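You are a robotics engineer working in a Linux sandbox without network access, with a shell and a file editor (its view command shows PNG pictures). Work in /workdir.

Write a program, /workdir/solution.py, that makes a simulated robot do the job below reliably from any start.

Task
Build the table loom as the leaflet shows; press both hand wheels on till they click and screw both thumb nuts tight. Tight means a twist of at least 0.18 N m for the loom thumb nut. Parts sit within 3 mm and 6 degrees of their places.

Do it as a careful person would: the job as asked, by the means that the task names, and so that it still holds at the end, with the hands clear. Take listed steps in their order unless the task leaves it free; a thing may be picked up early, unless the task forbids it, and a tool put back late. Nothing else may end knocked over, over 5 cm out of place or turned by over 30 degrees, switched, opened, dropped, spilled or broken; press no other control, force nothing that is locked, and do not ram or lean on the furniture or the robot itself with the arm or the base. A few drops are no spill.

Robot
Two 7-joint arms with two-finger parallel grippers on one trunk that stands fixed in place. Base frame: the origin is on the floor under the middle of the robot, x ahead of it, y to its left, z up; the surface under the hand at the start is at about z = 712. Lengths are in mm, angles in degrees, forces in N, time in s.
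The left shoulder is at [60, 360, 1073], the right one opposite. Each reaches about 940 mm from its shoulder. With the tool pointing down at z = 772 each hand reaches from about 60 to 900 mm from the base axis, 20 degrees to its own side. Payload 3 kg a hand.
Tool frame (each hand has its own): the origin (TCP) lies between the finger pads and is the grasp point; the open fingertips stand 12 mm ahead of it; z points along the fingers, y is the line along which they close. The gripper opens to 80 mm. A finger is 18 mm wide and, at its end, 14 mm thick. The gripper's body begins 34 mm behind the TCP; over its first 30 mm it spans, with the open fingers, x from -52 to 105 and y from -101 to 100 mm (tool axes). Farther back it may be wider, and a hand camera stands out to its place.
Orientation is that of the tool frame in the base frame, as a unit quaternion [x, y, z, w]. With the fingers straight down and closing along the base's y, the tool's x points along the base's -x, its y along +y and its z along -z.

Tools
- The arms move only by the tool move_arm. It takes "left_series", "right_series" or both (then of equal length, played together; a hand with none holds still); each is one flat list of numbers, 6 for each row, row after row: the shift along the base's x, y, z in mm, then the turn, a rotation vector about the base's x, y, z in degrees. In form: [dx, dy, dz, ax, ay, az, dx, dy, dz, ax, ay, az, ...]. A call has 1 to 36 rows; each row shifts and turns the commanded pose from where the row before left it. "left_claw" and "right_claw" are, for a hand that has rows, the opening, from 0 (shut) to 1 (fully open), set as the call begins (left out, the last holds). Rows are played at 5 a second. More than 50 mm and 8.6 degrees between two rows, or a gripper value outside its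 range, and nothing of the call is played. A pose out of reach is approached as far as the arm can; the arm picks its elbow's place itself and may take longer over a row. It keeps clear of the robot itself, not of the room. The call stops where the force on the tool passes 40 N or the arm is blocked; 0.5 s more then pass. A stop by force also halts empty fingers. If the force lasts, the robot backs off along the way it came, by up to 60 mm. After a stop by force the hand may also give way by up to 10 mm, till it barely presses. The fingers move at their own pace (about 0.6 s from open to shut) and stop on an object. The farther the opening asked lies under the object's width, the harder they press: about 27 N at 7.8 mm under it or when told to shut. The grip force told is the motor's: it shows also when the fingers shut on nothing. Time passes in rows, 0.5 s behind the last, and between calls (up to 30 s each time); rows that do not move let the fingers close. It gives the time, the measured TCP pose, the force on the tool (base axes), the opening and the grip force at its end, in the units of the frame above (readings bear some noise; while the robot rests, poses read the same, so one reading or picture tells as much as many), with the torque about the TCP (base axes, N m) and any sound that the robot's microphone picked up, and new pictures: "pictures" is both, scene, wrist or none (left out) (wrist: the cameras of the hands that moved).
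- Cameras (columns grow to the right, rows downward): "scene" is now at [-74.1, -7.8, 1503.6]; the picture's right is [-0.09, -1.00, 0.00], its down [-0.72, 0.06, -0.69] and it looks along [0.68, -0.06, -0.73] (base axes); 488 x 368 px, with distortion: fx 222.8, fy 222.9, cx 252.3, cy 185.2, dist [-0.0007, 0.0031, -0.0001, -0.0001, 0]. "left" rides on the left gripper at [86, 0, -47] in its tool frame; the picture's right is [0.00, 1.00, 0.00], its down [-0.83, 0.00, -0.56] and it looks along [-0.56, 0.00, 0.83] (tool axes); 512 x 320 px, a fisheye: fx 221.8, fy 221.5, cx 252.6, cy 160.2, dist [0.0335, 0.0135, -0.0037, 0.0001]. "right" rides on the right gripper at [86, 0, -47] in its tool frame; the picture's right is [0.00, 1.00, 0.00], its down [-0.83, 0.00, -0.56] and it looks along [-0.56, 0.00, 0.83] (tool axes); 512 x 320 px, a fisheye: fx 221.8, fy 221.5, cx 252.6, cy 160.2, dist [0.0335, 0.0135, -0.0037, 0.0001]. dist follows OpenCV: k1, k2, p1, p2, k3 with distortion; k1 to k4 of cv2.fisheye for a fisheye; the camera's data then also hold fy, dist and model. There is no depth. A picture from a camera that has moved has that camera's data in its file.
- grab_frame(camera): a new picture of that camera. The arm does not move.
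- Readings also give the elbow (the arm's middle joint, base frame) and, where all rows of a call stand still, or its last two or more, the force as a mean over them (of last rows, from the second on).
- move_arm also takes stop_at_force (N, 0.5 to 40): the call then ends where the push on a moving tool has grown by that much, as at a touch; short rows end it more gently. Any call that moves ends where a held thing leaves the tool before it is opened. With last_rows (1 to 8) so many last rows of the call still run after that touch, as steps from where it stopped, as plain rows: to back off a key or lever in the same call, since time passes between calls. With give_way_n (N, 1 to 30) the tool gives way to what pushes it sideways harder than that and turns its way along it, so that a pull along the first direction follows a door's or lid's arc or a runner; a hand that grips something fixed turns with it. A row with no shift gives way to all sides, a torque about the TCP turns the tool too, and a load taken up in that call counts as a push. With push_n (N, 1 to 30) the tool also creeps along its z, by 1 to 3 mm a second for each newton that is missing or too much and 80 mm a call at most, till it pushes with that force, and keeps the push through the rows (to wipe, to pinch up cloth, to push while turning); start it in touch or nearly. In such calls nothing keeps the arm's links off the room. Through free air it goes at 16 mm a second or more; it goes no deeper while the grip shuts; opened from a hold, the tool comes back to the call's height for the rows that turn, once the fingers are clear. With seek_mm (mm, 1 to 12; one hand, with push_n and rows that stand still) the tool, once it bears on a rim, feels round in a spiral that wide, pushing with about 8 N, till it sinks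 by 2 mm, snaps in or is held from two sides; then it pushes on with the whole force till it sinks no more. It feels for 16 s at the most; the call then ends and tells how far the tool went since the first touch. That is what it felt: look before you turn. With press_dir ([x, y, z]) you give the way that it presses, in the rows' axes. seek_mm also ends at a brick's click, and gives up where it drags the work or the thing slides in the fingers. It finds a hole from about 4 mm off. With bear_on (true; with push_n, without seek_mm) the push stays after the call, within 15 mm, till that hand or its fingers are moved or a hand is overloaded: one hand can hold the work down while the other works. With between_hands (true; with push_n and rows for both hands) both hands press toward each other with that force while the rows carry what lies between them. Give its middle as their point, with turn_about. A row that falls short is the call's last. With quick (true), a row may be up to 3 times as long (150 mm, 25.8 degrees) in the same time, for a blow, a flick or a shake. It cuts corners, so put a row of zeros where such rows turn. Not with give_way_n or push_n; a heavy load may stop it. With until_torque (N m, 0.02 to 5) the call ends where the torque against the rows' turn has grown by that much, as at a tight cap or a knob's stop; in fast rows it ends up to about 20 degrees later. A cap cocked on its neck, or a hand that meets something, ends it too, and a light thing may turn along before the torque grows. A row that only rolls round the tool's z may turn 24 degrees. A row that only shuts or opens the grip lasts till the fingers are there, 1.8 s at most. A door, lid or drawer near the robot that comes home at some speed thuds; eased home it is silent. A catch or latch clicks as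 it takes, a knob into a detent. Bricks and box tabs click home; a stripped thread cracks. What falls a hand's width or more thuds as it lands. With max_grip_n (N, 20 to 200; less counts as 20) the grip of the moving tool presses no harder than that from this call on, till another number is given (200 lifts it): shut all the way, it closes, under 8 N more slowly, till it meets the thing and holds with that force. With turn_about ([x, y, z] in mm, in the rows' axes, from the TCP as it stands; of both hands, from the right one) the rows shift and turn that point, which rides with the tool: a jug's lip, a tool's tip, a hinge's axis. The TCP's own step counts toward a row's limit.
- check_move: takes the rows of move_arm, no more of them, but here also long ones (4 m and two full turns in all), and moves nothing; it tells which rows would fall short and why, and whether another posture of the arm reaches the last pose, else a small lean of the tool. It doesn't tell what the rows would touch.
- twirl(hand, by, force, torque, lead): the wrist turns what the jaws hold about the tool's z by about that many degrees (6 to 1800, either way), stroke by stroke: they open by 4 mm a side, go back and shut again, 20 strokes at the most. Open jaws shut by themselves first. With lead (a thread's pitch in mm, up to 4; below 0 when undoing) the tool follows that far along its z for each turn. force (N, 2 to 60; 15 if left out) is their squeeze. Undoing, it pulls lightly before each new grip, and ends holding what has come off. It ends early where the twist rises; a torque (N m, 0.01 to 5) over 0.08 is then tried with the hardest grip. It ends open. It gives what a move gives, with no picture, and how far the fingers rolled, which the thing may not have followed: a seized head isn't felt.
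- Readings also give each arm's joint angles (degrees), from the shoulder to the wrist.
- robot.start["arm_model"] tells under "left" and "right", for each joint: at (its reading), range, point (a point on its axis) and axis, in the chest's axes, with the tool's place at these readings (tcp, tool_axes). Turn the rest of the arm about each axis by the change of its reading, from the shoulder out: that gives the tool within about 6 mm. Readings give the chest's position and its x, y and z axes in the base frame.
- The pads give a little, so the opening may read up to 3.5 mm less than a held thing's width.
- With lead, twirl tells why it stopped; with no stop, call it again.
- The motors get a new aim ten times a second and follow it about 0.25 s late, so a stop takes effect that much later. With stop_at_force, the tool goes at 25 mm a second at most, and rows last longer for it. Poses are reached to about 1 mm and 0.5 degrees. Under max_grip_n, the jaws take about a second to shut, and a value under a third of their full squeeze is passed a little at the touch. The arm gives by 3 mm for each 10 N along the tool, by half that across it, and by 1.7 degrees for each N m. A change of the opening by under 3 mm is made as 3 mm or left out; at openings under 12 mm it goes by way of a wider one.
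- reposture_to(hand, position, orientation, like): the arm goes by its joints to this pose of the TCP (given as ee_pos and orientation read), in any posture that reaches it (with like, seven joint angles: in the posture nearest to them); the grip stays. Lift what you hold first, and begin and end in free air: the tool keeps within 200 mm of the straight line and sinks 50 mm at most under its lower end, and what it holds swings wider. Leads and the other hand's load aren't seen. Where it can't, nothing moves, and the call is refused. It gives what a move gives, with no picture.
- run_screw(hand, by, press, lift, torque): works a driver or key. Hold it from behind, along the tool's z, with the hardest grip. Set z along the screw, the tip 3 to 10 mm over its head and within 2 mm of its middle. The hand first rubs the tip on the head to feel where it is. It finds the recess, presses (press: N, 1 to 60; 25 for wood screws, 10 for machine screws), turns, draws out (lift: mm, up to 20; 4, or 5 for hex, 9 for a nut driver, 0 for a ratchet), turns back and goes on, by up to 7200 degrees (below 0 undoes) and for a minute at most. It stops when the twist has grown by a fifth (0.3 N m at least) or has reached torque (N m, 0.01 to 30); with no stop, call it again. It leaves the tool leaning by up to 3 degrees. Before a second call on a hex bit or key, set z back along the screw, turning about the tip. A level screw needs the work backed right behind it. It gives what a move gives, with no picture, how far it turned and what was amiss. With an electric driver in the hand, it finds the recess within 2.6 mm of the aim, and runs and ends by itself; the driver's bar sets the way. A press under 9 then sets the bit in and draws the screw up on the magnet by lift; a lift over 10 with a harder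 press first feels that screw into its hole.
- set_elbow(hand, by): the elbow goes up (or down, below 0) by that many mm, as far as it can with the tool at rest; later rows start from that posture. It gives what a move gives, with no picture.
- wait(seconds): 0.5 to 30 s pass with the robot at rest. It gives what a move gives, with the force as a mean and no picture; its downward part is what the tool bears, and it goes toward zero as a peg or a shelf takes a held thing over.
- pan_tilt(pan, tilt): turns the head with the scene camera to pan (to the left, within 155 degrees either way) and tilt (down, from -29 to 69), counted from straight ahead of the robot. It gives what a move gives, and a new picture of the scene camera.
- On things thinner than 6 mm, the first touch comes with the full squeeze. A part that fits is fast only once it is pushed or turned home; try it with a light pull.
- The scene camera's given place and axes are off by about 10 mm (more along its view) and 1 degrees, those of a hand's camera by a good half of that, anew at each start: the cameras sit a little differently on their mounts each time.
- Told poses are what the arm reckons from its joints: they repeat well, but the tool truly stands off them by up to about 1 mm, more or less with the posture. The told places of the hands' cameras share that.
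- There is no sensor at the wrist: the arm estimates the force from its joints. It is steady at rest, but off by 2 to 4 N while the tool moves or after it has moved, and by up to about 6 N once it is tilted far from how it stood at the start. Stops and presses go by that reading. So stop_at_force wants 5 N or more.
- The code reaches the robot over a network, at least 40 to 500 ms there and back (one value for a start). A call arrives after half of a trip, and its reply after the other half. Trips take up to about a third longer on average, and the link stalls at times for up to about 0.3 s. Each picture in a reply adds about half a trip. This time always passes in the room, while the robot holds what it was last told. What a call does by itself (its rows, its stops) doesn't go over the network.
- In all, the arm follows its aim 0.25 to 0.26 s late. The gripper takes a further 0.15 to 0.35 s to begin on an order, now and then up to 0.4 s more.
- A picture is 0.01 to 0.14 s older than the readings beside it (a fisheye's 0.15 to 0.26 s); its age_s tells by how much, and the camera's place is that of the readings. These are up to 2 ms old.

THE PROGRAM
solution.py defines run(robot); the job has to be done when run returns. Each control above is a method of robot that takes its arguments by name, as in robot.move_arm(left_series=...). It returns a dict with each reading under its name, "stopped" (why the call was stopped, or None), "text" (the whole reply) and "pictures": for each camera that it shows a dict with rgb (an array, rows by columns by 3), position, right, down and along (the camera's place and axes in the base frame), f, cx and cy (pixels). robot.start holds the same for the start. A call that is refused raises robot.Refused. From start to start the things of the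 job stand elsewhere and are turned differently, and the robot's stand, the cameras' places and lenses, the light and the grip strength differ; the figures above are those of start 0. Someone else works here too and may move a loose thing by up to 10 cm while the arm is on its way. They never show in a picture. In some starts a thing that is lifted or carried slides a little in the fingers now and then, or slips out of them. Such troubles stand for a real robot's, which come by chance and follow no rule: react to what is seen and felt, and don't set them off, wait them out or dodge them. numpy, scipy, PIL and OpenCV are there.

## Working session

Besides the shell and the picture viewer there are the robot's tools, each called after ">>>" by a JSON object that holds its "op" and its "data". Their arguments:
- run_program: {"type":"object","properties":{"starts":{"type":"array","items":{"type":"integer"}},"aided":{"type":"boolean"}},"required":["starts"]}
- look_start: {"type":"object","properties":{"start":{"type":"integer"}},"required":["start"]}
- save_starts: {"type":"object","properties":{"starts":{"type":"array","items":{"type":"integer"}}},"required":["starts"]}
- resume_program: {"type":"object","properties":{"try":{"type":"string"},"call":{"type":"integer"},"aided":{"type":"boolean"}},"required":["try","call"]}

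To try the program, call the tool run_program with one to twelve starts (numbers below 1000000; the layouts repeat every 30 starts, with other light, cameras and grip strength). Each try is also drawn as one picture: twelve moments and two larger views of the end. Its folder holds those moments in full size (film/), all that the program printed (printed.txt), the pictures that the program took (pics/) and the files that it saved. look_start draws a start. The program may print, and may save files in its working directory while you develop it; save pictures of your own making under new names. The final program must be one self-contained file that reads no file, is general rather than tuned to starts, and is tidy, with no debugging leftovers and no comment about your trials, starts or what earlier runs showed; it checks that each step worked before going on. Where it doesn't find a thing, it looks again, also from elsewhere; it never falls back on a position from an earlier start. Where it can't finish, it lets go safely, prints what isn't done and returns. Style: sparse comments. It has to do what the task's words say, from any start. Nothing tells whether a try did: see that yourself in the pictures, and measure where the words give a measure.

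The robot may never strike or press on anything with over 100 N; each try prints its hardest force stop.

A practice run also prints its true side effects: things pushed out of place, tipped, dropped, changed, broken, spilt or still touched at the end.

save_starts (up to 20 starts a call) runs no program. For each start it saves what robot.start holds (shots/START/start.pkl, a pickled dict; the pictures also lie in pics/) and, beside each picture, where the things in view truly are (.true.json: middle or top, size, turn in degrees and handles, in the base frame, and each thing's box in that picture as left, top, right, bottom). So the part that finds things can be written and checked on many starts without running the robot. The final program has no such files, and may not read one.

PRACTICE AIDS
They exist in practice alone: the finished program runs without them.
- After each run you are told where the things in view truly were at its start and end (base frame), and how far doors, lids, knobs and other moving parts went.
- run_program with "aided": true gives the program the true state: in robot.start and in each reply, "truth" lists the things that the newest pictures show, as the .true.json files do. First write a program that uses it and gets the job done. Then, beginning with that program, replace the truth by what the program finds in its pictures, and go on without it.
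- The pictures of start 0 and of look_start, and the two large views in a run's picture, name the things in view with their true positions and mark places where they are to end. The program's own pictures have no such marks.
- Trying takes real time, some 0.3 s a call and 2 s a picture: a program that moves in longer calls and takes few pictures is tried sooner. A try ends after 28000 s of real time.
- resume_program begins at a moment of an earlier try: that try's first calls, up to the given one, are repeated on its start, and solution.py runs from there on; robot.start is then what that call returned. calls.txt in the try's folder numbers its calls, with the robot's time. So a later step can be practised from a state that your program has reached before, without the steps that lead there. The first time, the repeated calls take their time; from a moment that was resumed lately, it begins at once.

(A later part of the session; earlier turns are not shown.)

```bash
cd /workdir && cat src/d_view.py src/e_fit.py src/f_find.py
```

```text
# ---------------------------------------------------------------- pictures

# Each colour: its tints, how far they stray, and its least and most brightness, with the mat as the standard.
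MAT_TINTS = np.array([0.37, -0.02, 4.0])
PALETTE = {
    "green": (0.36, -0.05, 0.10, 0.10, 0, 9),
    "wood": (-0.26, -0.37, 0.11, 0.12, 0, 9),
    "dark": (0.0, -0.01, 0.09, 0.08, 0, 4.5),
    "white": (-0.02, -0.04, 0.09, 0.08, 4.5, 9),
    "cream": (-0.06, -0.17, 0.06, 0.06, 4.3, 9),
    "blue": (0.5, 0.5, 0.18, 0.14, 0, 9),
    "yellow": (-0.21, -1.45, 0.10, 0.25, 0, 9),
    "brass": (-0.23, -0.88, 0.11, 0.18, 0, 9),
    "red": (-0.95, -0.16, 0.2, 0.12, 0, 9),
    "purple": (-0.55, 0.5, 0.22, 0.2, 0, 9),
    "maroon": (-0.4, -0.06, 0.15, 0.08, 0, 4.3),
}
COLOURS = {"mat": ("green",), "key": ("dark",), "nut": ("brass", "yellow"), "wheel": ("red",),
           "blue heddle": ("blue",), "yellow heddle": ("brass", "yellow"), "beam": ("cream", "wood"),
           "shuttle": ("wood", "purple", "cream"), "bar": ("wood", "maroon")}


class View:
    """A picture with its camera. `offset` corrects the camera's told place on its mount, `cast` its colours."""

    def __init__(self, picture, offset=np.eye(4), cast=np.zeros(3), fingers=()):
        self.image, self.cast, self.masks = np.array(picture["rgb"], np.float32), cast, {}
        self.told = shift(picture["position"])
        self.told[:3, :3] = Rotation.from_matrix(np.array([picture[k] for k in ("right", "down", "along")]).T).as_matrix()
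        self.pose = self.told @ offset
        self.focal = np.array([picture["f"], picture.get("fy", picture["f"])])
        self.centre = np.array([picture["cx"], picture["cy"]]) - 0.5
        self.fisheye = np.r_[picture["dist"][::-1], 1] if "fisheye" in str(picture.get("model")) else None
        self.fingers = list(fingers)

    @property
    def eye(self):
        return self.pose[:3, 3]

    def project(self, points):
        q = (points - self.eye) @ self.pose[:3, :3]
        r = np.hypot(q[..., 0], q[..., 1]) + 1e-9
        t = np.arctan2(r, q[..., 2])
        d = np.tan(np.minimum(t, 1.4)) if self.fisheye is None else t * np.polyval(self.fisheye, np.minimum(t * t, 2.5))
        return q[..., :2] * (d / r)[..., None] * self.focal + self.centre

    def rays(self, pixels):
        """Directions, in the camera's frame, of a hand camera's pixels."""
        m = (pixels - self.centre) / self.focal
        t = d = norm(m) + 1e-9
        for _ in range(8):
            t = d / np.polyval(self.fisheye, t * t)
        return np.concatenate([m * (np.sin(t) / d)[..., None], np.cos(t)[..., None]], -1)

    def frames(self, pixels, rim=3):
        inside = ((pixels > rim) & (pixels < np.array(self.image.shape[1::-1]) - 1 - rim)).all(-1)
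        return inside if self.fisheye is None else inside & (norm(pixels - self.centre) < 250 - rim)

    def mask(self, *colours):
        """For each pixel, how likely it is of one of these colours."""
        if colours not in self.masks:
            u, v, w = np.moveaxis(tints(self.image) - self.cast.astype(np.float32), 2, 0)
            odds = {name: (1 + ((u - u0) / du) ** 2 / 6 + ((v - v0) / dv) ** 2 / 6
                           + 8 * (w - np.clip(w, low, high)) ** 2) ** -5 / (du * dv) ** 0.5
                    for name, (u0, v0, du, dv, low, high) in PALETTE.items()}
            self.masks[colours] = sum(odds[name] for name in colours) / sum(odds.values())
        return self.masks[colours]

    def depths(self, things):
        """For each pixel roughly how far away the nearest of the things is."""
        depth = np.full(self.image.shape[:2], FAR, np.float32)
        pieces = [apply(t.pose, p) for t in things for p in t.shape.skins]
        for distance, piece in sorted(((norm(p - self.eye).min(), p) for p in pieces), key=lambda a: -a[0]):
            piece = piece[(piece - self.eye) @ self.pose[:3, 2] > 0]
            if len(piece) > 2:
                outline = cv2.convexHull((8 * self.project(piece)).astype(np.int32))
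                cv2.fillConvexPoly(depth, outline, distance, shift=3)
        return depth

    def sees(self, points, things):
        """The pixels of a lattice of points, and which of the points are in plain sight."""
        pixels = self.project(points)
        front = sample(cv2.erode(self.depths(things + self.fingers), np.ones((5, 5))), pixels, cv2.INTER_NEAREST)
        return pixels, self.frames(pixels) & (norm(points - self.eye) < front)


FAR = 1e4


def sample(image, pixels, how=cv2.INTER_LINEAR):
    return cv2.remap(image, pixels.astype(np.float32), None, how, borderMode=cv2.BORDER_REPLICATE)


def tints(image):
    """Per pixel the logarithms of green over red, of blue over green and of brightness."""
    r, g, b = np.moveaxis(np.log(cv2.GaussianBlur(image, (0, 0), 0.8) + 4), 2, 0)
    return np.dstack([g - r, b - g, (r + g + b) / 3])


def colour_cast(views):
    t = np.vstack([tints(view.image)[::3, ::3].reshape(-1, 3) for view in views])
    green = (t[:, 0] > 0.18) & (t[:, 0] - t[:, 1] > 0.25) & (t[:, 1] > -0.3) & (t[:, 2] > 2.5)
    return np.median(t[green], 0) - MAT_TINTS


def lattice(xs, ys, z):
    return np.stack(np.broadcast_arrays(xs[:, None], ys[None, :], z), -1).astype(float)


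def find_mat(views, table_z):
    """The kit's rough frame from the green mat with the brown base on it, and how well that fits (0 to 1)."""
    cell = 6.0
    floor = lattice(np.arange(-200, 1500, cell), np.arange(-1100, 1100, cell), table_z + MAT_Z - TABLE_Z)
    green, brown = np.zeros((2,) + floor.shape[:2], bool)
    for view in views:
        pixels = view.project(floor)
        u, v, _ = np.moveaxis(sample(tints(view.image), pixels), 2, 0)
        green |= view.frames(pixels) & (u > 0.2) & (u - v > 0.2) & (v > -0.35)
        brown |= view.frames(pixels) & (u < -0.1)
    evidence = np.where(green, 1, -1.0 * brown).astype(np.float32)
    around = np.arange(-480, 481, cell)
    best = []
    for yaw in range(-60, 61, 2):
        x, y, _ = np.moveaxis(apply(turn(Z, -yaw), lattice(around, around, 0)), 2, 0)
        out = np.maximum(np.maximum(MAT_X[0] - x, x - MAT_X[1]), np.abs(y) - MAT_Y[1])
        pattern = np.where((out < 0) & ((np.abs(x) > 75) | (np.abs(y) > 125)), 1, -1.0 * (out < 40)).astype(np.float32)
        score = cv2.matchTemplate(evidence, pattern, cv2.TM_CCORR) / np.abs(pattern).sum()
        i, j = np.array(np.unravel_index(score.argmax(), score.shape)) + len(around) // 2
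        best.append((score.max(), yaw, i, j))
    score, yaw, i, j = max(best)
    return shift(floor[i, j] - MAT_Z * Z) @ turn(Z, yaw), score


EYE = np.array([86.0, 0.0, -47.0])
GAZE = 28.0


def facing(target, yaw, tilt, distance):
    """The tool pose whose camera sees the target clear of the fingers, `tilt` off the vertical."""
    T = tool(target, yaw, tilt - GAZE)
    return T @ shift(-EYE - distance * apply(turn(Y, -GAZE), Z))

# ---------------------------------------------------------------- fitting shapes to pictures

def fingers(pose, width):
    return [Thing("finger", pose @ turn(Z, a) @ shift(0, width / 2, 0), FINGER) for a in (0, 180)]


class Edges:
    """The points on the edges of some things that show in a view."""

    def __init__(self, view, things, others, most=900):
        rows = []
        for k, thing in enumerate(things):
            s = thing.shape
            sight = unit(apply(inv(thing.pose), view.eye) - s.point)
            a, b = (sight * s.n1).sum(1), (sight * s.n2).sum(1)
            i = np.nonzero((a * b < 0) | (s.sharp & (np.minimum(a, b) > 0.12)))[0]
            R = thing.pose[:3, :3].T
            rows.append(np.c_[apply(thing.pose, s.point[i]), s.tangent[i] @ R * s.pitch, (s.n1 + s.n2)[i] @ R,
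                              (a * b)[i] < 0, np.full(len(i), k)])
        rows = np.vstack(rows)
        pixel = view.project(rows[:, :3])
        length = norm(view.project(rows[:, :3] + rows[:, 3:6]) - pixel) * view.frames(pixel)
        spacing = max(2.0, length.sum() / most)
        rows = rows[np.diff(np.cumsum(np.r_[0, length]) // spacing) > 0]
        for group, grow in ((things, -0.15), (others, -0.15), (view.fingers, 1.5)):
            for thing in group:
                rows = rows[~thing.hides(view.eye, rows[:, :3], grow)]
        self.view, self.kinds, self.owner = view, [t.kind for t in things], rows[:, 10].astype(int)
        self.point = rows[:, :3]
        sight = unit(self.point - view.eye)
        out = unit(np.cross(sight, rows[:, 3:6]))
        out *= np.sign((out * rows[:, 6:9]).sum(1))[:, None]
        self.rim = rows[:, 9] > 0
        for k, thing in enumerate(things):
            i = self.rim & (self.owner == k)
            self.rim[i] = ~thing.hides(view.eye, (self.point + out + 2 * thing.shape.radius * sight)[i], 0)
        self.pixel = view.project(self.point)
        slopes = np.stack([view.project(self.point + 0.1 * e) - self.pixel for e in np.eye(3)], 2) * 10
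        self.along = unit((slopes @ rows[:, 3:6, None])[..., 0])
        across = self.along[:, ::-1] * (1, -1)
        self.across = across * np.where((across * (slopes @ out[..., None])[..., 0]).sum(1) < 0, -1, 1)[:, None]
        self.rate = (self.across[:, None] @ slopes)[:, 0]

    def jacobian(self, frame):
        """How far each point goes outward in the picture for a small move in the given frame."""
        rate = self.rate @ frame[:3, :3]
        return np.c_[rate, np.radians(np.cross(apply(inv(frame), self.point), rate))]

    def profiles(self, offsets, exact=False):
        """At each offset outward of each point: how strong an edge is there, and how much the own colour ends."""
        if not len(self.point):
            return np.zeros((2, 0, len(offsets)))
        pace = offsets[1] - offsets[0]
        pixels = self.pixel[:, None] + offsets[:, None] * self.across[:, None]
        colours = sum(sample(self.view.image, pixels + t * self.along[:, None], cv2.INTER_CUBIC) for t in (-1.1, 0, 1.1))
        shades = np.maximum(colours / 3, 0) + 18
        # Logarithms treat light and shade alike, but shift an edge toward its darker side.
        shades = shades ** 1.6 / (1.5 * (shades ** 1.6).mean(1, keepdims=True)) if exact else np.log(shades)
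        strength = norm(gaussian_filter1d(shades, 0.7 / pace, axis=1, order=1, mode="nearest")) / pace
        own = np.zeros(strength.shape)
        for k in np.unique(self.owner):
            mask = self.view.mask(*COLOURS.get(self.kinds[k], ("wood",)))
            own[self.owner == k] = sample(mask, pixels[self.owner == k])
        ends = -gaussian_filter1d(own, 1.8 / pace, axis=1, order=1, mode="nearest") * 2.5 * 1.8 / pace
        return strength, ends * self.rim[:, None]


DICE = np.random.default_rng(0).standard_normal((1500, 6))
DICE[0] = 0
FAINT, SWELL, WEIGHT = 0.09, 0.4, 0.5


def rough_move(edges, frame, spread, tries):
    """The move within the spread that lays the edges best onto the pictures, and its score."""
    J = np.vstack([e.jacobian(frame) for e in edges]) * spread
    reach = int(np.clip(2.5 * np.percentile(norm(J), 90) + 4, 6, 40))
    strength, ends = np.concatenate([e.profiles(np.arange(-reach, reach + 1.0)) for e in edges], 1)
    merit = gaussian_filter1d(strength ** 2 / (strength ** 2 + FAINT ** 2), 0.7, axis=1) * 0.5 + ends
    merit[:, [0, -1]] = 0
    best, rows = np.zeros(6), np.arange(len(J))[:, None]
    for scale, count in ((1.1, tries), (0.45, tries // 3), (0.2, tries // 4), (0.08, tries // 4)):
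        moves = best + scale * DICE[:count] * (np.array(spread) > 0)
        score = merit[rows, np.clip(J @ moves.T + reach + 0.5, 0, 2 * reach).astype(int)].mean(0)
        score -= 0.003 * (moves ** 2).sum(1)
        best = moves[score.argmax()]
    return best * spread, score.max()


class Fit:
    """Moves things as one body, by about `spread` in the axes of `frame`, so that their edges match the views."""

    def __init__(self, views, things, others, frame, spread, tries=400, rounds=(3.0, 2.0, 1.5)):
        spread = np.array(spread, float)
        self.step, self.support, self.count, self.information = np.zeros(6), 0.0, 0, np.zeros((6, 6))
        self.frame, self.score = frame, 0.0
        middles = np.array([t.middle for t in things])
        girth = max(t.shape.radius for t in things) + 2 * spread[:3].max()
        screens = [[t for t in others if t.hides(view.eye, middles, girth).any()] for view in views]
        for reach in (None,) * (tries > 0) + rounds:
            moved = [t.at(self.move @ t.pose) for t in things]
            edges = [Edges(view, moved, screen) for view, screen in zip(views, screens)]
            self.count = sum(len(e.point) for e in edges)
            if self.count < 12:
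                self.support = self.score = 0.0
                return
            if reach is None:
                self.step, self.score = rough_move(edges, frame, spread, tries)
            else:
                self.refine(edges, spread, reach)

    @property
    def move(self):
        return self.frame @ small(self.step) @ inv(self.frame)

    def refine(self, edges, spread, reach):
        offsets = np.arange(-7, 7.1, 0.5)
        J = np.vstack([e.jacobian(self.frame @ shift(self.step[:3])) for e in edges])
        strength, ends = np.concatenate([e.profiles(offsets, True) for e in edges], 1)
        a, b, c = strength[:, :-2], strength[:, 1:-1], strength[:, 2:]
        place = offsets[1:-1] + 0.25 * (c - a) / np.maximum(2 * b - a - c, 1e-9)
        merit = (b > a) * (b >= c) * b ** 2 / (b ** 2 + FAINT ** 2) * np.maximum(0.5 + ends[:, 1:-1], 0.1)
        # A seventh unknown lets all outlines swell a little, so that blur is not taken for nearness.
        J = np.c_[J, np.concatenate([e.rim for e in edges])]
        prior, change = 1 / np.r_[spread ** 2 + 1e-8, SWELL ** 2], np.zeros(7)
        for width in np.linspace(reach / 2, reach / 3, 4):
            miss = np.clip(place - (J @ change)[:, None], -9, 9)
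            pull = WEIGHT * merit * np.exp(-0.5 * (miss / width) ** 2)
            information = (J.T * pull.sum(1)) @ J
            change += np.linalg.solve(information + np.diag(prior),
                                      J.T @ (pull * miss).sum(1) - prior * (np.r_[self.step, 0] + change))
        self.step, self.information = self.step + change[:6], information[:6, :6] / WEIGHT
        self.support = float((merit * np.exp(-0.5 * (miss / 0.8) ** 2)).max(1).mean())


def calibrate(views, things, kit):
    """The camera's offset on its mount and the kit's frame, from views of things that lie in that frame."""
    offset = np.eye(4)
    slack = np.diag(np.square([0.5, 0.5, 0.5, 0.1, 0.1, 0.1]))
    for spread, tries in (((11, 11, 8, 0.6, 0.6, 1.2), 1500), ((3, 3, 3, 0.4, 0.4, 0.4), 400), ((2, 2, 2, 1, 1, 1), 0)):
        seen = []
        for view in views:
            view.pose = view.told @ offset
            fit = Fit([view], [t.at(kit @ t.pose) for t in things], [], shift(view.eye), spread, tries)
            doubt = np.linalg.inv(fit.information + 1e-4 * np.eye(6)) * 4 + slack
            seen.append((view.told, inv(kit) @ inv(fit.move) @ view.pose, np.linalg.cholesky(np.linalg.inv(doubt)).T,
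                         fit.support))

        def misses(v):
            return np.concatenate([weight @ step(told @ offset @ small(v[:6]), kit @ small(v[6:]) @ camera)
                                   for told, camera, weight, _ in seen]
                                  + [rotvec(kit @ small(v[6:]))[:2] / 0.1, v / 15])

        found = least_squares(misses, np.zeros(12), loss="soft_l1").x
        found = least_squares(misses, found, loss="cauchy", f_scale=2).x
        offset, kit = offset @ small(found[:6]), kit @ small(found[6:])
    for view in views:
        view.pose = view.told @ offset
    return offset, kit, np.median([s[3] for s in seen])

# ---------------------------------------------------------------- finding loose things

# How each kind of thing may lie: its own direction that points up, and the yaws that tell it apart.
HALF, FULL = range(0, 180, 20), range(0, 360, 20)
RESTS = {
    "key": [(Z, HALF), (X, FULL), (Y, FULL), (unit(X + Z), FULL), (-Z, HALF)],
    "nut": [(Z, [0]), (-Z, [0]), (unit(X + 1.7 * Z), range(0, 360, 45)), (X, HALF)],
    "shuttle": [(Z, HALF), (unit(Y + 2.5 * Z), FULL), (Y, FULL), (-Z, HALF)],
    "wheel": [(Z, FULL), (X, [0]), (-X, [0])],
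    "beam": [(Z, range(0, 360, 10))],
    "rod": [(Z, range(0, 180, 10))],
    "bar": [(Z, range(0, 180, 10)), (-Z, range(0, 180, 10))],
}
# The colours that give each kind away, how high they lie and how wide their patch is.
SIGNS = {"key": (("dark",), 14, 7), "nut": (("brass", "yellow"), 9, 7), "shuttle": (("purple",), 16, 4),
         "wheel": (("red",), 15, 9), "beam": (("cream",), 13, 20), "blue heddle": (("blue",), 20, 25),
         "yellow heddle": (("yellow",), 20, 25)}


def upright(up):
    return turn(X, 180) if up @ Z < -0.999 else swing(up, Z)


def ground(points):
    """The height of the table, the mat or the base under points in the kit's frame."""
    x, y = points[..., 0], np.abs(points[..., 1])
    on_mat = (x > MAT_X[0]) & (x < MAT_X[1]) & (y < MAT_Y[1])
    return np.where((np.abs(x) < 75) & (y < 125), 0, np.where(on_mat, MAT_Z, TABLE_Z))


def votes(views, points, colours, things):
    """For each point of a lattice the share of the views that show one of the colours there."""
    yes, total = 0, 0.3
    for view in views:
        pixels, seen = view.sees(points, things)
        weight = seen * (250 / norm(points - view.eye)) ** 2
        yes, total = yes + weight * sample(view.mask(*colours), pixels), total + weight
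    return (yes / total).astype(np.float32)


def spots(kind, views, kit, things):
    """Where things of this kind may lie, the likeliest place first."""
    colours, height, size = SIGNS[kind]
    cell = 2.5
    points = lattice(np.arange(-232, 230, cell), np.arange(-520, 520, cell), 0)
    points[..., 2] = cv2.blur(ground(points), (7, 7)) + height
    points = apply(kit, points)
    share = votes(views, points, colours, things) ** 2
    blob = cv2.GaussianBlur(share, (0, 0), size / cell) - 0.7 * cv2.GaussianBlur(share, (0, 0), 3 * size / cell)
    peaks = np.argwhere((blob == cv2.dilate(blob, np.ones((15, 15)))) & (blob > 0.04))
    return sorted(((blob[i, j], points[i, j]) for i, j in peaks), key=lambda p: -p[0])


def track(views, thing, others, spread, tries=400, frame=None):
    """The thing as the views show it near its present pose, and a mark for the match (about 0 to 2)."""
    fit = Fit(views, [thing], others, shift(thing.middle) if frame is None else frame, spread, tries)
    thing, mark = thing.at(fit.move @ thing.pose), fit.support + fit.score
    for view in views if thing.kind == "shuttle" else []:
        face = np.sign(thing.pose[:3, 2] @ (view.eye - thing.middle))
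        yarn = sample(view.mask("purple"), view.project(apply(thing.pose, 8 * face * Z))[None, None]).item()
        mark += (0.4 * face * yarn - 0.3) / len(views)
    return thing, mark


def settled(thing, kit):
    """The thing laid flat on the ground, if it nearly lies so."""
    ups = [s * up for up, _ in RESTS[thing.kind] if np.abs(up).max() == 1 for s in (1, -1)]
    up = thing.pose[:3, :3] @ min(ups, key=lambda up: angle(up, thing.pose[2, :3]))
    pose = shift(thing.middle) @ swing(up, Z) @ shift(-thing.middle) @ thing.pose
    corners = apply(inv(kit) @ pose, thing.shape.corners)
    lifts = np.unique(ground(corners)) - corners[:, 2].min()
    lift = lifts[np.abs(lifts).argmin()]
    return thing.at(shift(lift * Z) @ pose) if angle(up, Z) < 12 and abs(lift) < 4 else None


def alike(a, b):
    """Whether two poses of a thing fill much the same space."""
    p, q = (apply(t.pose, t.shape.corners) for t in (a, b))
    return norm(p[:, None] - q).min(1).max() < 0.25 * a.shape.radius


def identify(kind, spot, views, kit, others):
    """Marks and likely poses for a thing of this kind near a spot, the best first."""
    shape, floor = SHAPES[kind], apply(kit, Z * ground(apply(inv(kit), spot)))[2]
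    guesses, found = [], []
    for up, yaws in RESTS[kind]:
        row = []
        for yaw in yaws:
            pose = turn(Z, yaw) @ upright(up) @ shift(-shape.point.mean(0))
            thing = Thing(kind, shift(*spot[:2], floor - apply(pose, shape.corners)[:, 2].min()) @ pose)
            fit = Fit(views, [thing], others, shift(thing.middle), (3, 3, 2, 3, 3, 6), 300, ())
            row.append((fit.score, thing.at(fit.move @ thing.pose)))
        guesses += sorted(row, key=lambda g: -g[0])[:3]
    for _, thing in sorted(guesses, key=lambda g: -g[0])[:9]:
        thing, mark = track(views, thing, others, (1.5, 1.5, 1.5, 6, 6, 5))
        found.append((mark - 0.15, thing))
        if thing := settled(thing, kit):
            found.append(track(views, thing, others, (1, 1, 0.6, 0.1, 0.1, 3))[::-1])
    return sorted(found, key=lambda f: -f[0])


def bystanders(views, kit, things):
    """Blocks that stand for the leaflet, which leans back, and for books or the like beside the mat."""
    cell, found = 2.5, []
    floor = lattice(np.arange(-200, 400, cell), np.arange(-680, 680, cell), TABLE_Z + 4)
    off_mat = ground(floor) == TABLE_Z
    for colours, lean in ((("white", "cream", "dark"), 28), (("maroon", "red", "blue"), 0)):
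        share = cv2.blur(votes(views, apply(kit, floor), colours, things), (3, 3))
        patch = cv2.morphologyEx(((share > 0.45) & off_mat).astype(np.uint8), cv2.MORPH_CLOSE, np.ones((5, 5)))
        for outline in cv2.findContours(patch, cv2.RETR_EXTERNAL, cv2.CHAIN_APPROX_NONE)[0]:
            if cv2.contourArea(outline) * cell ** 2 < 5000:
                continue
            rim = floor[outline[:, 0, 1], outline[:, 0, 0]]
            away = heading(rim.mean(0) - np.clip(rim.mean(0), (MAT_X[0], MAT_Y[0], 0), (MAT_X[1], MAT_Y[1], 0)))
            lines = []
            for yaw in np.arange(away - 35, away + 35, 0.5):
                x = apply(turn(Z, -yaw), rim)[:, 0]
                lines += [((np.abs(x - d) < 2.5).sum(), yaw, d) for d in x.min() + np.arange(0, 50, 1.0)]
            _, yaw, distance = max(lines)
            frame = turn(Z, yaw) @ shift(distance, 0, TABLE_Z)
            x, y, _ = apply(inv(frame), rim).T
            ends = y[np.abs(x) < 12].min() - 3, y[np.abs(x) < 12].max() + 3
            frame = kit @ frame @ turn(Y, lean)
            wall = lattice(np.arange(56, 300, 2.0), np.linspace(*ends, 20)[4:-4], 130)[..., ::-1]
            height = 330
            for view in [] if lean else views:
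                pixels, seen = view.sees(apply(frame, wall), things)
                clear = (seen & (sample(view.mask(*colours), pixels) < 0.3)).mean(1) > 0.8
                height = wall[clear, 0, 2].min(initial=height)
            found.append(Thing("bystander", frame, Shape([box((0 if lean else -8, 200), ends, (0, height))], 50)))
    return found
```

```bash
cd /workdir && cat src/g_plan.py src/h_look.py
```

```text
# ---------------------------------------------------------------- planning

class Seat:
    """A part's place in the kit's frame; `entry` leads from there to where the part is still free."""

    def __init__(self, kind, pose, entry, turns=(np.eye(4), turn(Z, 180))):
        self.kind, self.pose, self.entry, self.turns = kind, pose, entry, turns
        self.part, self.done = None, False

    def __str__(self):
        x, y = self.pose[:2, 3].tolist()
        words = ["near" * (-70 < x < 0), "far" * (x > 0), "left" * (y > 20), "right" * (y < -20), self.kind]
        return " ".join(filter(None, words))


def leaflet():
    across = turn(Z, 90)
    return ([Seat("side", shift(x, 0, 0) @ across, 17 * Z) for x in (-60, 60)]
            + [Seat("beam", shift(0, y, 30), 36 * Z, [np.eye(4)]) for y in (100, -100)]
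            + [Seat("key", shift(x, y, 51) @ across, 19 * Z) for y in (100, -100) for x in (60, -60)]
            + [Seat("wheel", shift(-83, y, 30), -17 * X, [turn(X, a) for a in range(-30, 31, 15)]) for y in (100, -100)]
            + [Seat("rod", shift(0, y, 42), 22 * Z) for y in (62, -62)]
            + [Seat("blue heddle", shift(0, 16, 20), 88 * Z), Seat("yellow heddle", shift(0, -16, 20), 88 * Z),
               Seat("bar", shift(0, 0, 107), 27 * Z)]
            + [Seat("nut", shift(x, 0, 124.5), 11 * Z, [turn(Z, a) for a in range(0, 360, 90)]) for x in (60, -60)]
            + [Seat("shuttle", shift(0, 0, 116.5), 11 * Z)])


def grasps(*families):
    """Tool poses in a part's frame, the widths gripped and their costs."""
    rows = [(frame @ tool((0, 0, 0), yaw, lean) @ shift(x, 0, -back), width,
             cost + (back - backs[0]) ** 2 / 40 + abs(x) / 5)
            for frame, width, leans, backs, asides, cost in families
            for yaw, lean, back, x in itertools.product((0, 180), leans, backs, asides)]
    return [np.array(column) for column in zip(*rows)]


SLIGHT, ROUND = range(-30, 31, 10), range(-180, 180, 15)
GRASPS = {
    "side": grasps((shift(0, 0, 92), 12, SLIGHT[1:-1], [0, 3], [0], 0)),
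    "beam": grasps(*[(shift(x, 0, 0), 25, SLIGHT, [3, 6], [0], abs(x) / 20) for x in (0, -25, 25)]),
    "rod": grasps(*[(shift(x, 0, 0) @ turn(X, roll), 15.5, SLIGHT, [6, 7.5, 9], [0], abs(roll) / 15 + abs(x) / 20)
                    for roll in (0, -5, 5, -9, 9) for x in (0, -25, 25)]),
    "blue heddle": grasps((shift(0, 0, 76), 9.4, SLIGHT[1:-1], [0], [0], 0)),
    "key": grasps((shift(0, 0, 5), 18.4, ROUND, [2, 5, 8], [0], 0),
                  (shift(0, 0, 6) @ turn(Z, 90), 26, ROUND, [2, 5, 8, 11], [0], 0.3),
                  (turn(X, 90), 26, ROUND, [3, 6, 9], [0], 0.8)),
    "wheel": grasps((np.eye(4), 39, ROUND, [2, 5, 8], [0], 0)),
    "bar": grasps(*[(shift(x, 0, 0), 52, SLIGHT, [3, 6, 9], [0], abs(x) / 15) for x in (0, -25, 25)]),
    "nut": grasps(*[(shift(0, 0, 2) @ turn(Z, yaw), 24, leans, backs, asides, 0) for yaw in range(0, 180, 20)
                    for leans, backs, asides in ((ROUND, [5, 8, 11], [0]), (ROUND[10:15], [8, 11], [-4, 4]))]),
    "shuttle": grasps(*[(shift(x, 0, 0), 22, ROUND[8:17], [6, 9, 12], [0], abs(x) / 12) for x in (0, -12, 12)],
                      (turn(X, 90), 16.5, ROUND, [4, 8], [0], 0.5), (turn(X, 180), 22, SLIGHT, [6, 9], [0], 0)),
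}
GRASPS["yellow heddle"] = GRASPS["blue heddle"]
# By how much the closing fingers may roll and turn a thing on the ground.
SKEWS = {"key": ([0, -10, 10], [0, -12, 12, -24, 24]), "nut": ([0, -8, 8, -15, 15], [0]),
         "shuttle": ([0, -10, 10, -20, 20], [0, -20, 20, -38, 38, -50, 50]),
         "beam": ([0, -12, 12], [0, -20, 20]), "rod": ([0], [0, -20, 20]), "bar": ([0, -10, 10], [0])}

HAND = Boxes.around(mirrored([box(9, (0, 14), (-6, 12)), box(10, (1, 20), (-15, -6)), box(10.5, (1, 26), (-35, -15))], 1)
                    + [box(22, 103, (-48, -33)), box(28, 103, (-60, -48)), box(34, 104, (-110, -60)),
                       box((-54, -28), 17, (-80, -43)), box((70, 107), 17, (-80, -41)), box((30, 102), 17, (-125, -65)),
                       box(52, 52, (-260, -110)), box(95, 95, (-400, -230))])
JAWS = np.array([Y] * 3 + [-Y] * 3 + [0 * Y] * 8) / 2


def clearance(boxes, poses, obstacles, openings=None):
    """For each pose how far the boxes keep from the obstacles."""
    poses, gaps = np.array(poses), [np.zeros(0)]
    centres = boxes.centre + np.zeros((len(poses), 1, 1))
    if openings is not None:
        centres = centres + JAWS * np.reshape(openings, (-1, 1, 1))
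    for k in range(0, len(poses), 60):
        R, p = poses[k:k + 60, :3, :3], poses[k:k + 60, None, :3, 3]
        group = Boxes((centres[k:k + 60] @ R.transpose(0, 2, 1) + p).reshape(-1, 3),
                      (R[:, None] @ boxes.axes).reshape(-1, 3, 3), np.tile(boxes.half, (len(R), 1)))
        gaps.append(group.gaps(obstacles, 16.0).reshape(len(R), -1).min(1))
    return np.concatenate(gaps)


def leaning(poses):
    return np.degrees(np.arccos(np.clip(-poses[..., 2, 2], -1, 1)))


def squared(reach, hold):
    """The tool's pose in a thing's frame once the pads have turned and pushed the thing onto the hold's closing line."""
    T = shift(hold[:3, 3]) @ swing(reach[:3, 1], hold[:3, 1]) @ shift(-hold[:3, 3]) @ reach
    return T @ shift(0, (hold - T)[:3, 3] @ hold[:3, 1], 0)


class Move:
    """One pick and place: `reach` and `hold` are tool poses in the thing's frame before and after the fingers shut."""

    def __init__(self, cost, arm, reach, hold, width, opening, goal, seat):
        self.cost, self.arm, self.reach, self.hold = cost, arm, reach, hold
        self.width, self.opening, self.goal, self.seat = width, opening, goal, seat


class Scene:
    """What is known to stand where, and what the arms can do among it."""

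    def __init__(self, kit, arms):
        self.kit, self.arms, self.seats = kit, arms, leaflet()
        self.mat, self.base = Thing("mat", kit, MAT), Thing("base", kit, BASE)
        self.holders = [Thing("holder", kit, shape) for shape in HOLDERS]
        self.parts = [Thing(kind, kit @ pose) for kind, pose in NESTS]
        self.room = [Thing("table", kit, TABLE)]
        self.failures, self.lost = [], []

    def move_kit(self, move):
        self.kit = move @ self.kit
        for thing in [self.mat, self.base] + self.standing():
            thing.pose = move @ thing.pose

    def standing(self, but=None):
        held = [arm.load for arm in self.arms]
        return self.holders + [t for t in self.parts if t is not but and t not in held]

    def screens(self, but=None):
        return [self.base] + self.standing(but) + self.room[1:]

    def obstacles(self, but=None, until=None):
        """Boxes around everything, with the loom built up to a seat if one is given."""
        coming = self.seats[:self.seats.index(until)] if until else []
        ghosts = [Thing(s.kind, self.kit @ s.pose) for s in coming if not s.part and s.kind != until.kind]
        return Boxes.join([t.boxes for t in [self.mat, self.room[0]] + self.screens(but) + ghosts])

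    def strain(self, poses, openings, obstacles, least=0.5):
        """For each arm and tool pose how awkward it is; infinite where it can't be had."""
        openings = np.broadcast_to(openings, len(poses))
        cost = np.full((len(self.arms), len(poses)), np.inf)
        i = np.nonzero((leaning(poses) < 66) & (openings < 80.1))[0]
        gap = np.full(len(i), np.inf)
        for lift in (0, 35):
            gap = np.minimum(gap, clearance(HAND, shift(0, 0, lift) @ poses[i], obstacles, openings[i]))
            i, gap = i[gap > least], gap[gap > least]
        for k, arm in enumerate(self.arms if len(i) else []):
            margin = arm.chain.solve(poses[i])[1]
            ease = (leaning(poses[i]) / 45) ** 2 + 3 / (gap + 0.5) + 5 / (np.abs(margin) + 1)
            for pose in [pose for who, pose in self.failures if who is arm]:
                apart = ((poses[i] - pose) ** 2 * (1, 1, 1, 1e-4)).sum((1, 2))
                ease += 3 * np.exp(-apart / 0.3)
            cost[k, i] = np.where(margin > 1.5, ease, np.inf)
        return cost

    def pickups(self, thing, until=None):
        """For each arm and grasp the least cost of taking the thing, with the reach and the opening for that."""
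        holds, widths, costs = GRASPS[thing.kind]
        obstacles, plain = self.obstacles(thing, until), shift(-thing.middle) @ thing.pose @ holds
        across = unit(np.cross(plain[:, :3, 1], Z))
        cost = np.full((len(self.arms), len(holds)), np.inf)
        reach, opening = np.zeros(cost.shape + (4, 4)), np.zeros(cost.shape)
        for roll, skew, play in itertools.product(*SKEWS.get(thing.kind, ([0], [0])), (16, 7)):
            poses = plain.copy()
            poses[:, :3] = Rotation.from_rotvec(np.radians(roll) * across).as_matrix() @ plain[:, :3]
            poses = shift(thing.middle) @ turn(Z, skew) @ poses
            slant = np.radians(np.hypot(roll, skew))
            breadth = (widths + 18 * np.sin(slant)) / np.cos(slant) + play
            extra = costs + abs(skew) / 18 + abs(roll) / 10 + (16 - play) / 12
            i = np.nonzero(extra + (leaning(poses) / 45) ** 2 < np.minimum(cost.min() + 2.2, cost.min(0) - 0.3))[0]
            total = np.full(cost.shape, np.inf)
            total[:, i] = self.strain(poses[i], breadth[i], obstacles) + extra[i]
            k, g = np.nonzero(total < cost)
            cost[k, g], reach[k, g], opening[k, g] = total[k, g], inv(thing.pose) @ poses[g], breadth[g]
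        return cost, reach, opening

    def free_places(self, thing):
        """Roomy places on the mat that the loom won't crowd, the handiest first."""
        places = lattice(np.arange(-170, 41, 15), np.arange(-325, 326, 15), MAT_Z).reshape(-1, 3)
        places = places[(places[:, 0] < -140) | (np.abs(places[:, 1]) > 220)]
        posts = Boxes.around([box(1, 1, (0, 40)) + p for p in places]).at(self.kit)
        room = posts.gaps(Boxes.join([t.boxes for t in self.screens(thing)]), 42.0)
        merit, chosen = room - np.abs(apply(self.kit, places)[:, 1] + 100) / 30 - places[:, 0] / 30, []
        for i in np.argsort(-merit):
            if all(norm(places[i] - p) > 120 for p in chosen):
                chosen.append(places[i])
        return chosen[:4]

    def stopovers(self, thing, place, up):
        """Poses in the kit's frame that set the thing down at a free place."""
        poses = [turn(Z, yaw) @ upright(up) for yaw in range(0, 360, 30)]
        poses = np.array([shift(place - Z * apply(T, thing.shape.corners)[:, 2].min()) @ T for T in poses])
        gaps = clearance(thing.shape.boxes, self.kit @ poses, Boxes.join([t.boxes for t in self.screens(thing)]))
        return poses[gaps > 8]

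    def plan(self, thing, seats, aside=False):
        """The first move on the thing's cheapest way to one of the seats; with `aside`, on a way with a stopover."""
        (cost, reach, opening), (holds, widths, costs) = self.pickups(thing), GRASPS[thing.kind]
        obstacles, moves = self.obstacles(thing, seats[0]), []

        def offer(goal, seat, rest):
            k, g = np.unravel_index((cost + rest).argmin(), cost.shape)
            if np.isfinite(cost[k, g] + rest[k, g]) and not (aside and seat):
                moves.append(Move(cost[k, g] + rest[k, g], self.arms[k], reach[k, g], holds[g], widths[g], opening[k, g],
                                  goal, seat))
            return rest

        onward = np.min([offer(s.pose @ T, s, self.strain(self.kit @ s.pose @ T @ holds, widths + RELEASE, obstacles))
                         for s in seats for T in s.turns], 0)
        lying = max(np.vstack([np.eye(3), -np.eye(3)]), key=lambda up: up @ thing.pose[2, :3])
        ups = [Z] + ([] if lying[2] > 0 else [X, Y] if lying[2] < 0 else [lying])
        detour = 1.5 + 2 * thing.handled
        for place, (level, up) in itertools.product(self.free_places(thing), enumerate(ups)):
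            if all(m.cost > cost.min() + (detour + 3.5) * (1 + level) for m in moves) and np.isfinite(cost.min()):
                for goal in self.stopovers(thing, place, up):
                    there = self.strain(self.kit @ goal @ holds, widths + 14, obstacles)
                    onward = np.minimum(onward, offer(goal, None, there + detour + (there + costs + onward).min()))
        return min(moves, key=lambda m: m.cost, default=None)

    def viewpoints(self, thing, taken, distances):
        """Arms and tool poses for a look at the thing from a new side, the best first."""
        choices = list(itertools.product(range(-180, 180, 30), (8, 30, 50), distances))
        poses = np.array([facing(thing.middle, *c) for c in choices])
        cost = self.strain(poses, 80.0, self.obstacles(), 12)
        probes = thing.middle + np.vstack([np.eye(3), -np.eye(3)[:2]]) * min(thing.shape.radius * 0.6, 12)
        screens = [t for t in self.screens(thing) if norm(t.middle - thing.middle) < t.shape.radius + 150]
        for j in np.nonzero(np.isfinite(cost).any(0))[0]:
            eye = apply(poses[j], EYE)
            hidden = np.any([t.hides(eye, probes, 0) for t in screens] + [np.zeros(5, bool)], 0).mean()
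            new = min([angle(eye - thing.middle, view.eye - thing.middle) for view in taken] + [55])
            cost[:, j] += 5 * hidden - new / 16 + choices[j][2] / 70
            cost[:, j] += [norm(step(arm.aim, poses[j]) * (1, 1, 1, 3, 3, 3)) / 700 for arm in self.arms]
        order = np.dstack(np.unravel_index(np.argsort(cost, None), cost.shape))[0]
        return [(self.arms[k], poses[j]) for k, j in order if np.isfinite(cost[k, j])]

    def press_postures(self, wheel):
        """Ways for one hand to hold the far side by its post while the other's fingertips touch the wheel."""
        obstacles = self.obstacles(self.seats[1].part)
        holds = np.array([self.kit @ tool((60, 0, 93), yaw, lean) for yaw in (90, -90) for lean in range(-30, 31, 10)])
        face, presses = apply(inv(self.kit), wheel.middle) - 8 * X, []
        for roll, lean, yaw in itertools.product(range(-45, 46, 15), (15, 30, 45), range(-180, 180, 15)):
            T = turn(X, roll) @ turn(Y, -lean) @ tool((0, 0, 0), yaw)
            tips = apply(T, box(9, 14, (12,)))
            weight = np.exp(2 * (tips[:, 0] - tips[:, 0].max()))
            presses.append(self.kit @ shift(face - (tips[:, 0].max(), *(weight @ tips / weight.sum())[1:])) @ T)
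        presses = np.array(presses)
        hold_cost = self.strain(holds, 30.0, obstacles)
        press_cost = self.strain(shift(-6 * self.kit[:3, 0]) @ presses, 0.0, obstacles, 4.5) - (leaning(presses) / 55) ** 2
        ways = []
        for h, p in ((0, 1), (1, 0)):
            i, j = np.nonzero(np.isfinite(hold_cost[h]))[0], np.nonzero(np.isfinite(press_cost[p]))[0]
            if len(i) and len(j):
                a, b = self.arms[h].chain.balls(holds[i]), self.arms[p].chain.balls(presses[j])
                for m, own in zip(i, a):
                    apart = (norm(own[:, None, :3] - b[:, None, :, :3]) - own[:, None, 3] - b[:, None, :, 3]).min((1, 2))
                    cost = hold_cost[h, m] + press_cost[p, j] + np.maximum(70 - apart, 0) ** 2 / 800
                    ways += [(cost[n], self.arms[h], holds[m], self.arms[p], presses[j[n]]) for n in np.argsort(cost)[:2]]
        return [way[1:] for way in sorted(ways, key=lambda w: w[0])]


RELEASE = 7.0

# ---------------------------------------------------------------- getting about and looking

TABLE_HEIGHT = 712.0
# What the left hand looks at for an overview, and from where: x, y, yaw, tilt, distance. The right one mirrors it.
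OVERVIEW = [(-60, 340, 0, 12, 250), (-60, 230, -75, 52, 265), (-70, 270, 60, 45, 265), (50, 190, 10, 25, 245),
            (-100, 90, 0, 10, 225), (70, 40, -20, 50, 270), (20, 20, -90, 28, 225), (-130, 110, -150, 30, 245)]
LOOSE = ("key", "nut", "shuttle")
SEEN = 0.7
ROOM = 14.0


def raised(T, z):
    return shift(0, 0, max(z - T[2, 3], 0)) @ T


class Observer:
    """Moves the hands through free air and keeps the scene true to what their cameras see."""

    def __init__(self, robot):
        self.link = Link(robot)
        self.arms = [Arm(self.link, name) for name in ("left", "right")]
        self.scene = Scene(np.eye(4), self.arms)

    def room(self, arm, poses, opening):
        obstacles = self.scene.obstacles()
        gaps = [clearance(HAND, poses, obstacles, width) for width in (opening, arm.width)]
        if arm.load:
            gaps.append(clearance(arm.load.shape.boxes, poses @ inv(arm.hold), obstacles))
        return np.min(gaps)

    def glide(self, arm, goal, **options):
        if norm(step(arm.aim, goal)) < 0.2 and options.get("opening") is None:
            return
        stopped = arm.go(goal, **options)
        self.check_load(arm)
        if stopped or arm.misses(goal):
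            arm.aim = arm.pose
            self.scene.failures.append((arm, goal))
            raise Trouble(f"the {arm.name} hand did not get through: {stopped or 'out of reach'}")

    def check_load(self, arm):
        if arm.load and (arm.width < arm.gripped - 4 or "left the" in (self.link.state["stopped"] or "")):
            thing, arm.load = arm.load, None
            thing.pose = arm.pose @ inv(arm.hold)
            self.lose(thing)

    def lose(self, thing):
        self.scene.parts.remove(thing)
        self.scene.lost.append(thing)
        for seat in self.scene.seats:
            if seat.part is thing:
                seat.part, seat.done = None, False
        raise Trouble(f"lost the {thing.kind}")

    def travel(self, arm, goal, opening=None, alone=True):
        """Goes up as far as needed, across and down; with `alone`, the other arm gets out of the way first."""
        for other in self.arms if alone else []:
            if other is not arm and other.misses(other.home):
                self.travel(other, other.home, alone=False)
        for z in np.arange(min(arm.aim[2, 3], goal[2, 3]), self.scene.kit[2, 3] + 420, 15):
            start, end = raised(arm.aim, z), raised(goal, z)
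            if self.room(arm, [start] + arm.line(start, end, 12), arm.width if opening is None else opening) >= ROOM:
                break
        self.glide(arm, start, pace=25)
        try:
            self.glide(arm, end, opening=opening, rest=1)
        except Trouble:
            self.scene.failures.append((arm, goal))
            raise
        self.glide(arm, goal, pace=20, rest=1)

    def look(self, arm, near):
        """A picture, by which the kit's frame is also trimmed around a point."""
        view, scene = arm.snap(), self.scene
        fixed = [scene.mat, scene.base] + scene.holders + [s.part for s in scene.seats if s.part and s.kind != "key"]
        others = [t for t in scene.screens() if t not in fixed]
        others += [arm.load.at(arm.pose @ inv(arm.hold))] if arm.load else []
        fit = Fit([view], fixed, others, shift(near), (1.5, 1.5, 0.5, 0, 0, 0.2))
        if fit.support > 0.25 and fit.count > 100:
            scene.move_kit(fit.move)
        return view

    def look_at(self, thing, taken, distances):
        for arm, pose in self.scene.viewpoints(thing, taken, distances)[:1]:
            self.travel(arm, pose, 80)
            return self.look(arm, thing.middle)
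        raise Trouble(f"no view of the {thing.kind}")

    def overview(self, arm):
        views, obstacles = [], self.scene.obstacles()
        for x, y, yaw, tilt, distance in OVERVIEW:
            wish = self.scene.kit @ facing((x, arm.side * y, 0), arm.side * yaw, tilt, distance)
            back = unit((arm.chain.point[0] - wish[:3, 3]) * (1, 1, 0))
            poses = np.array([shift(d * back + h * Z) @ wish for h in range(0, 101, 20) for d in range(0, 200, 20)])
            for pose in poses[(arm.chain.solve(poses)[1] > 5) & (clearance(HAND, poses, obstacles, 80) > ROOM)][:1]:
                self.travel(arm, pose, 80)
                views.append(arm.snap())
        return views

    def find_kit(self):
        views = [View(picture) for picture in self.link.state["pictures"].values()]
        for pan in (0, -40, 40, None):
            kit, score = find_mat(views, TABLE_HEIGHT)
            if score > 0.3:
                return kit
            if pan is not None:
                views.append(View(self.link.call("pan_tilt", pan=pan, tilt=45)["pictures"]["scene"]))
        raise Trouble("the mat with the loom's parts is not in sight")

    def survey(self):
        scene, views = self.scene, []
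        scene.move_kit(self.find_kit() @ inv(scene.kit))
        for arm in self.arms:
            own = self.overview(arm)
            arm.cast = colour_cast(own)
            for view in own:
                view.cast = arm.cast
            things = [t.at(inv(scene.kit) @ t.pose) for t in [scene.mat, scene.base] + scene.standing()]
            arm.offset, kit, support = calibrate(own, things, scene.kit)
            scene.move_kit(kit @ inv(scene.kit))
            if support < 0.2:
                raise Trouble("the loom's parts can't be made out")
            views += own
        scene.room[0].pose = scene.kit
        scene.room[1:] = bystanders(views, scene.kit, scene.standing())
        for thing in scene.parts:
            seen, mark = track(self.nearest(views, thing.middle, thing), thing, scene.screens(thing), (1.5, .7, .4, .5, .5, .7))
            thing.pose, thing.sure = seen.pose, mark > SEEN
        for kind in LOOSE:
            self.discover(kind, views)

    def nearest(self, views, point, but=None):
        clear = [v for v in views if v.sees(point[None, None], self.scene.screens(but))[1].all()]
        return sorted(clear or views, key=lambda v: norm(v.eye - point))[:3]

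    def missing(self, kind):
        return sum(s.kind == kind for s in self.scene.seats) - sum(t.kind == kind for t in self.scene.parts)

    def discover(self, kind, views):
        """Adds the missing things of a kind that the views show."""
        scene = self.scene
        found = [identify(kind, spot, self.nearest(views, spot), scene.kit, scene.screens())[0]
                 for _, spot in spots(kind, views, scene.kit, scene.standing())[:self.missing(kind) + 3]]
        for mark, thing in sorted(found, key=lambda f: -f[0]):
            known = any(t.kind == kind and norm(t.middle - thing.middle) < 15 for t in scene.parts)
            if mark > SEEN and self.missing(kind) and not known:
                thing.sure = False
                scene.parts.append(thing)

    def search(self, kind, last_seen=None):
        """Looks for missing things, first where one was last seen, then all over the mat."""
        views, missing = [], self.missing(kind)
        for k in range(4 if last_seen else 0):
            below = last_seen.at(shift(0, 0, self.scene.kit[2, 3] - last_seen.middle[2]) @ last_seen.pose)
            views.append(self.look_at(below, views, (230, 280)))
            if k:
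                self.discover(kind, views[-3:])
                if self.missing(kind) < missing:
                    return
        self.discover(kind, [view for arm in self.arms for view in self.overview(arm)])
        if self.missing(kind) == missing:
            raise Trouble(f"a {kind} can't be found")

    def inspect(self, thing):
        """Looks from several sides until it is clear how the thing lies."""
        scene, views = self.scene, []
        for k in range(4):
            views.append(self.look_at(thing, views, thing.shape.radius + np.array([100, 130, 170])))
            mark, best = track(views, thing, scene.screens(thing), (1.5, 1.5, 1, 3, 3, 3))[::-1]
            found = [(mark - 0.1, best)]
            if k and thing.kind in RESTS:
                found += identify(thing.kind, thing.middle, views, scene.kit, scene.screens(thing))
            mark, best = max(found, key=lambda f: f[0])
            rival = max([m for m, t in found if not alike(t, best)], default=0)
            if k and mark > SEEN:
                thing.pose = best.pose
                if mark > rival + 0.12 or k == 3:
                    thing.sure = True
                    return
            elif k:
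                break
        self.lose(thing)
```

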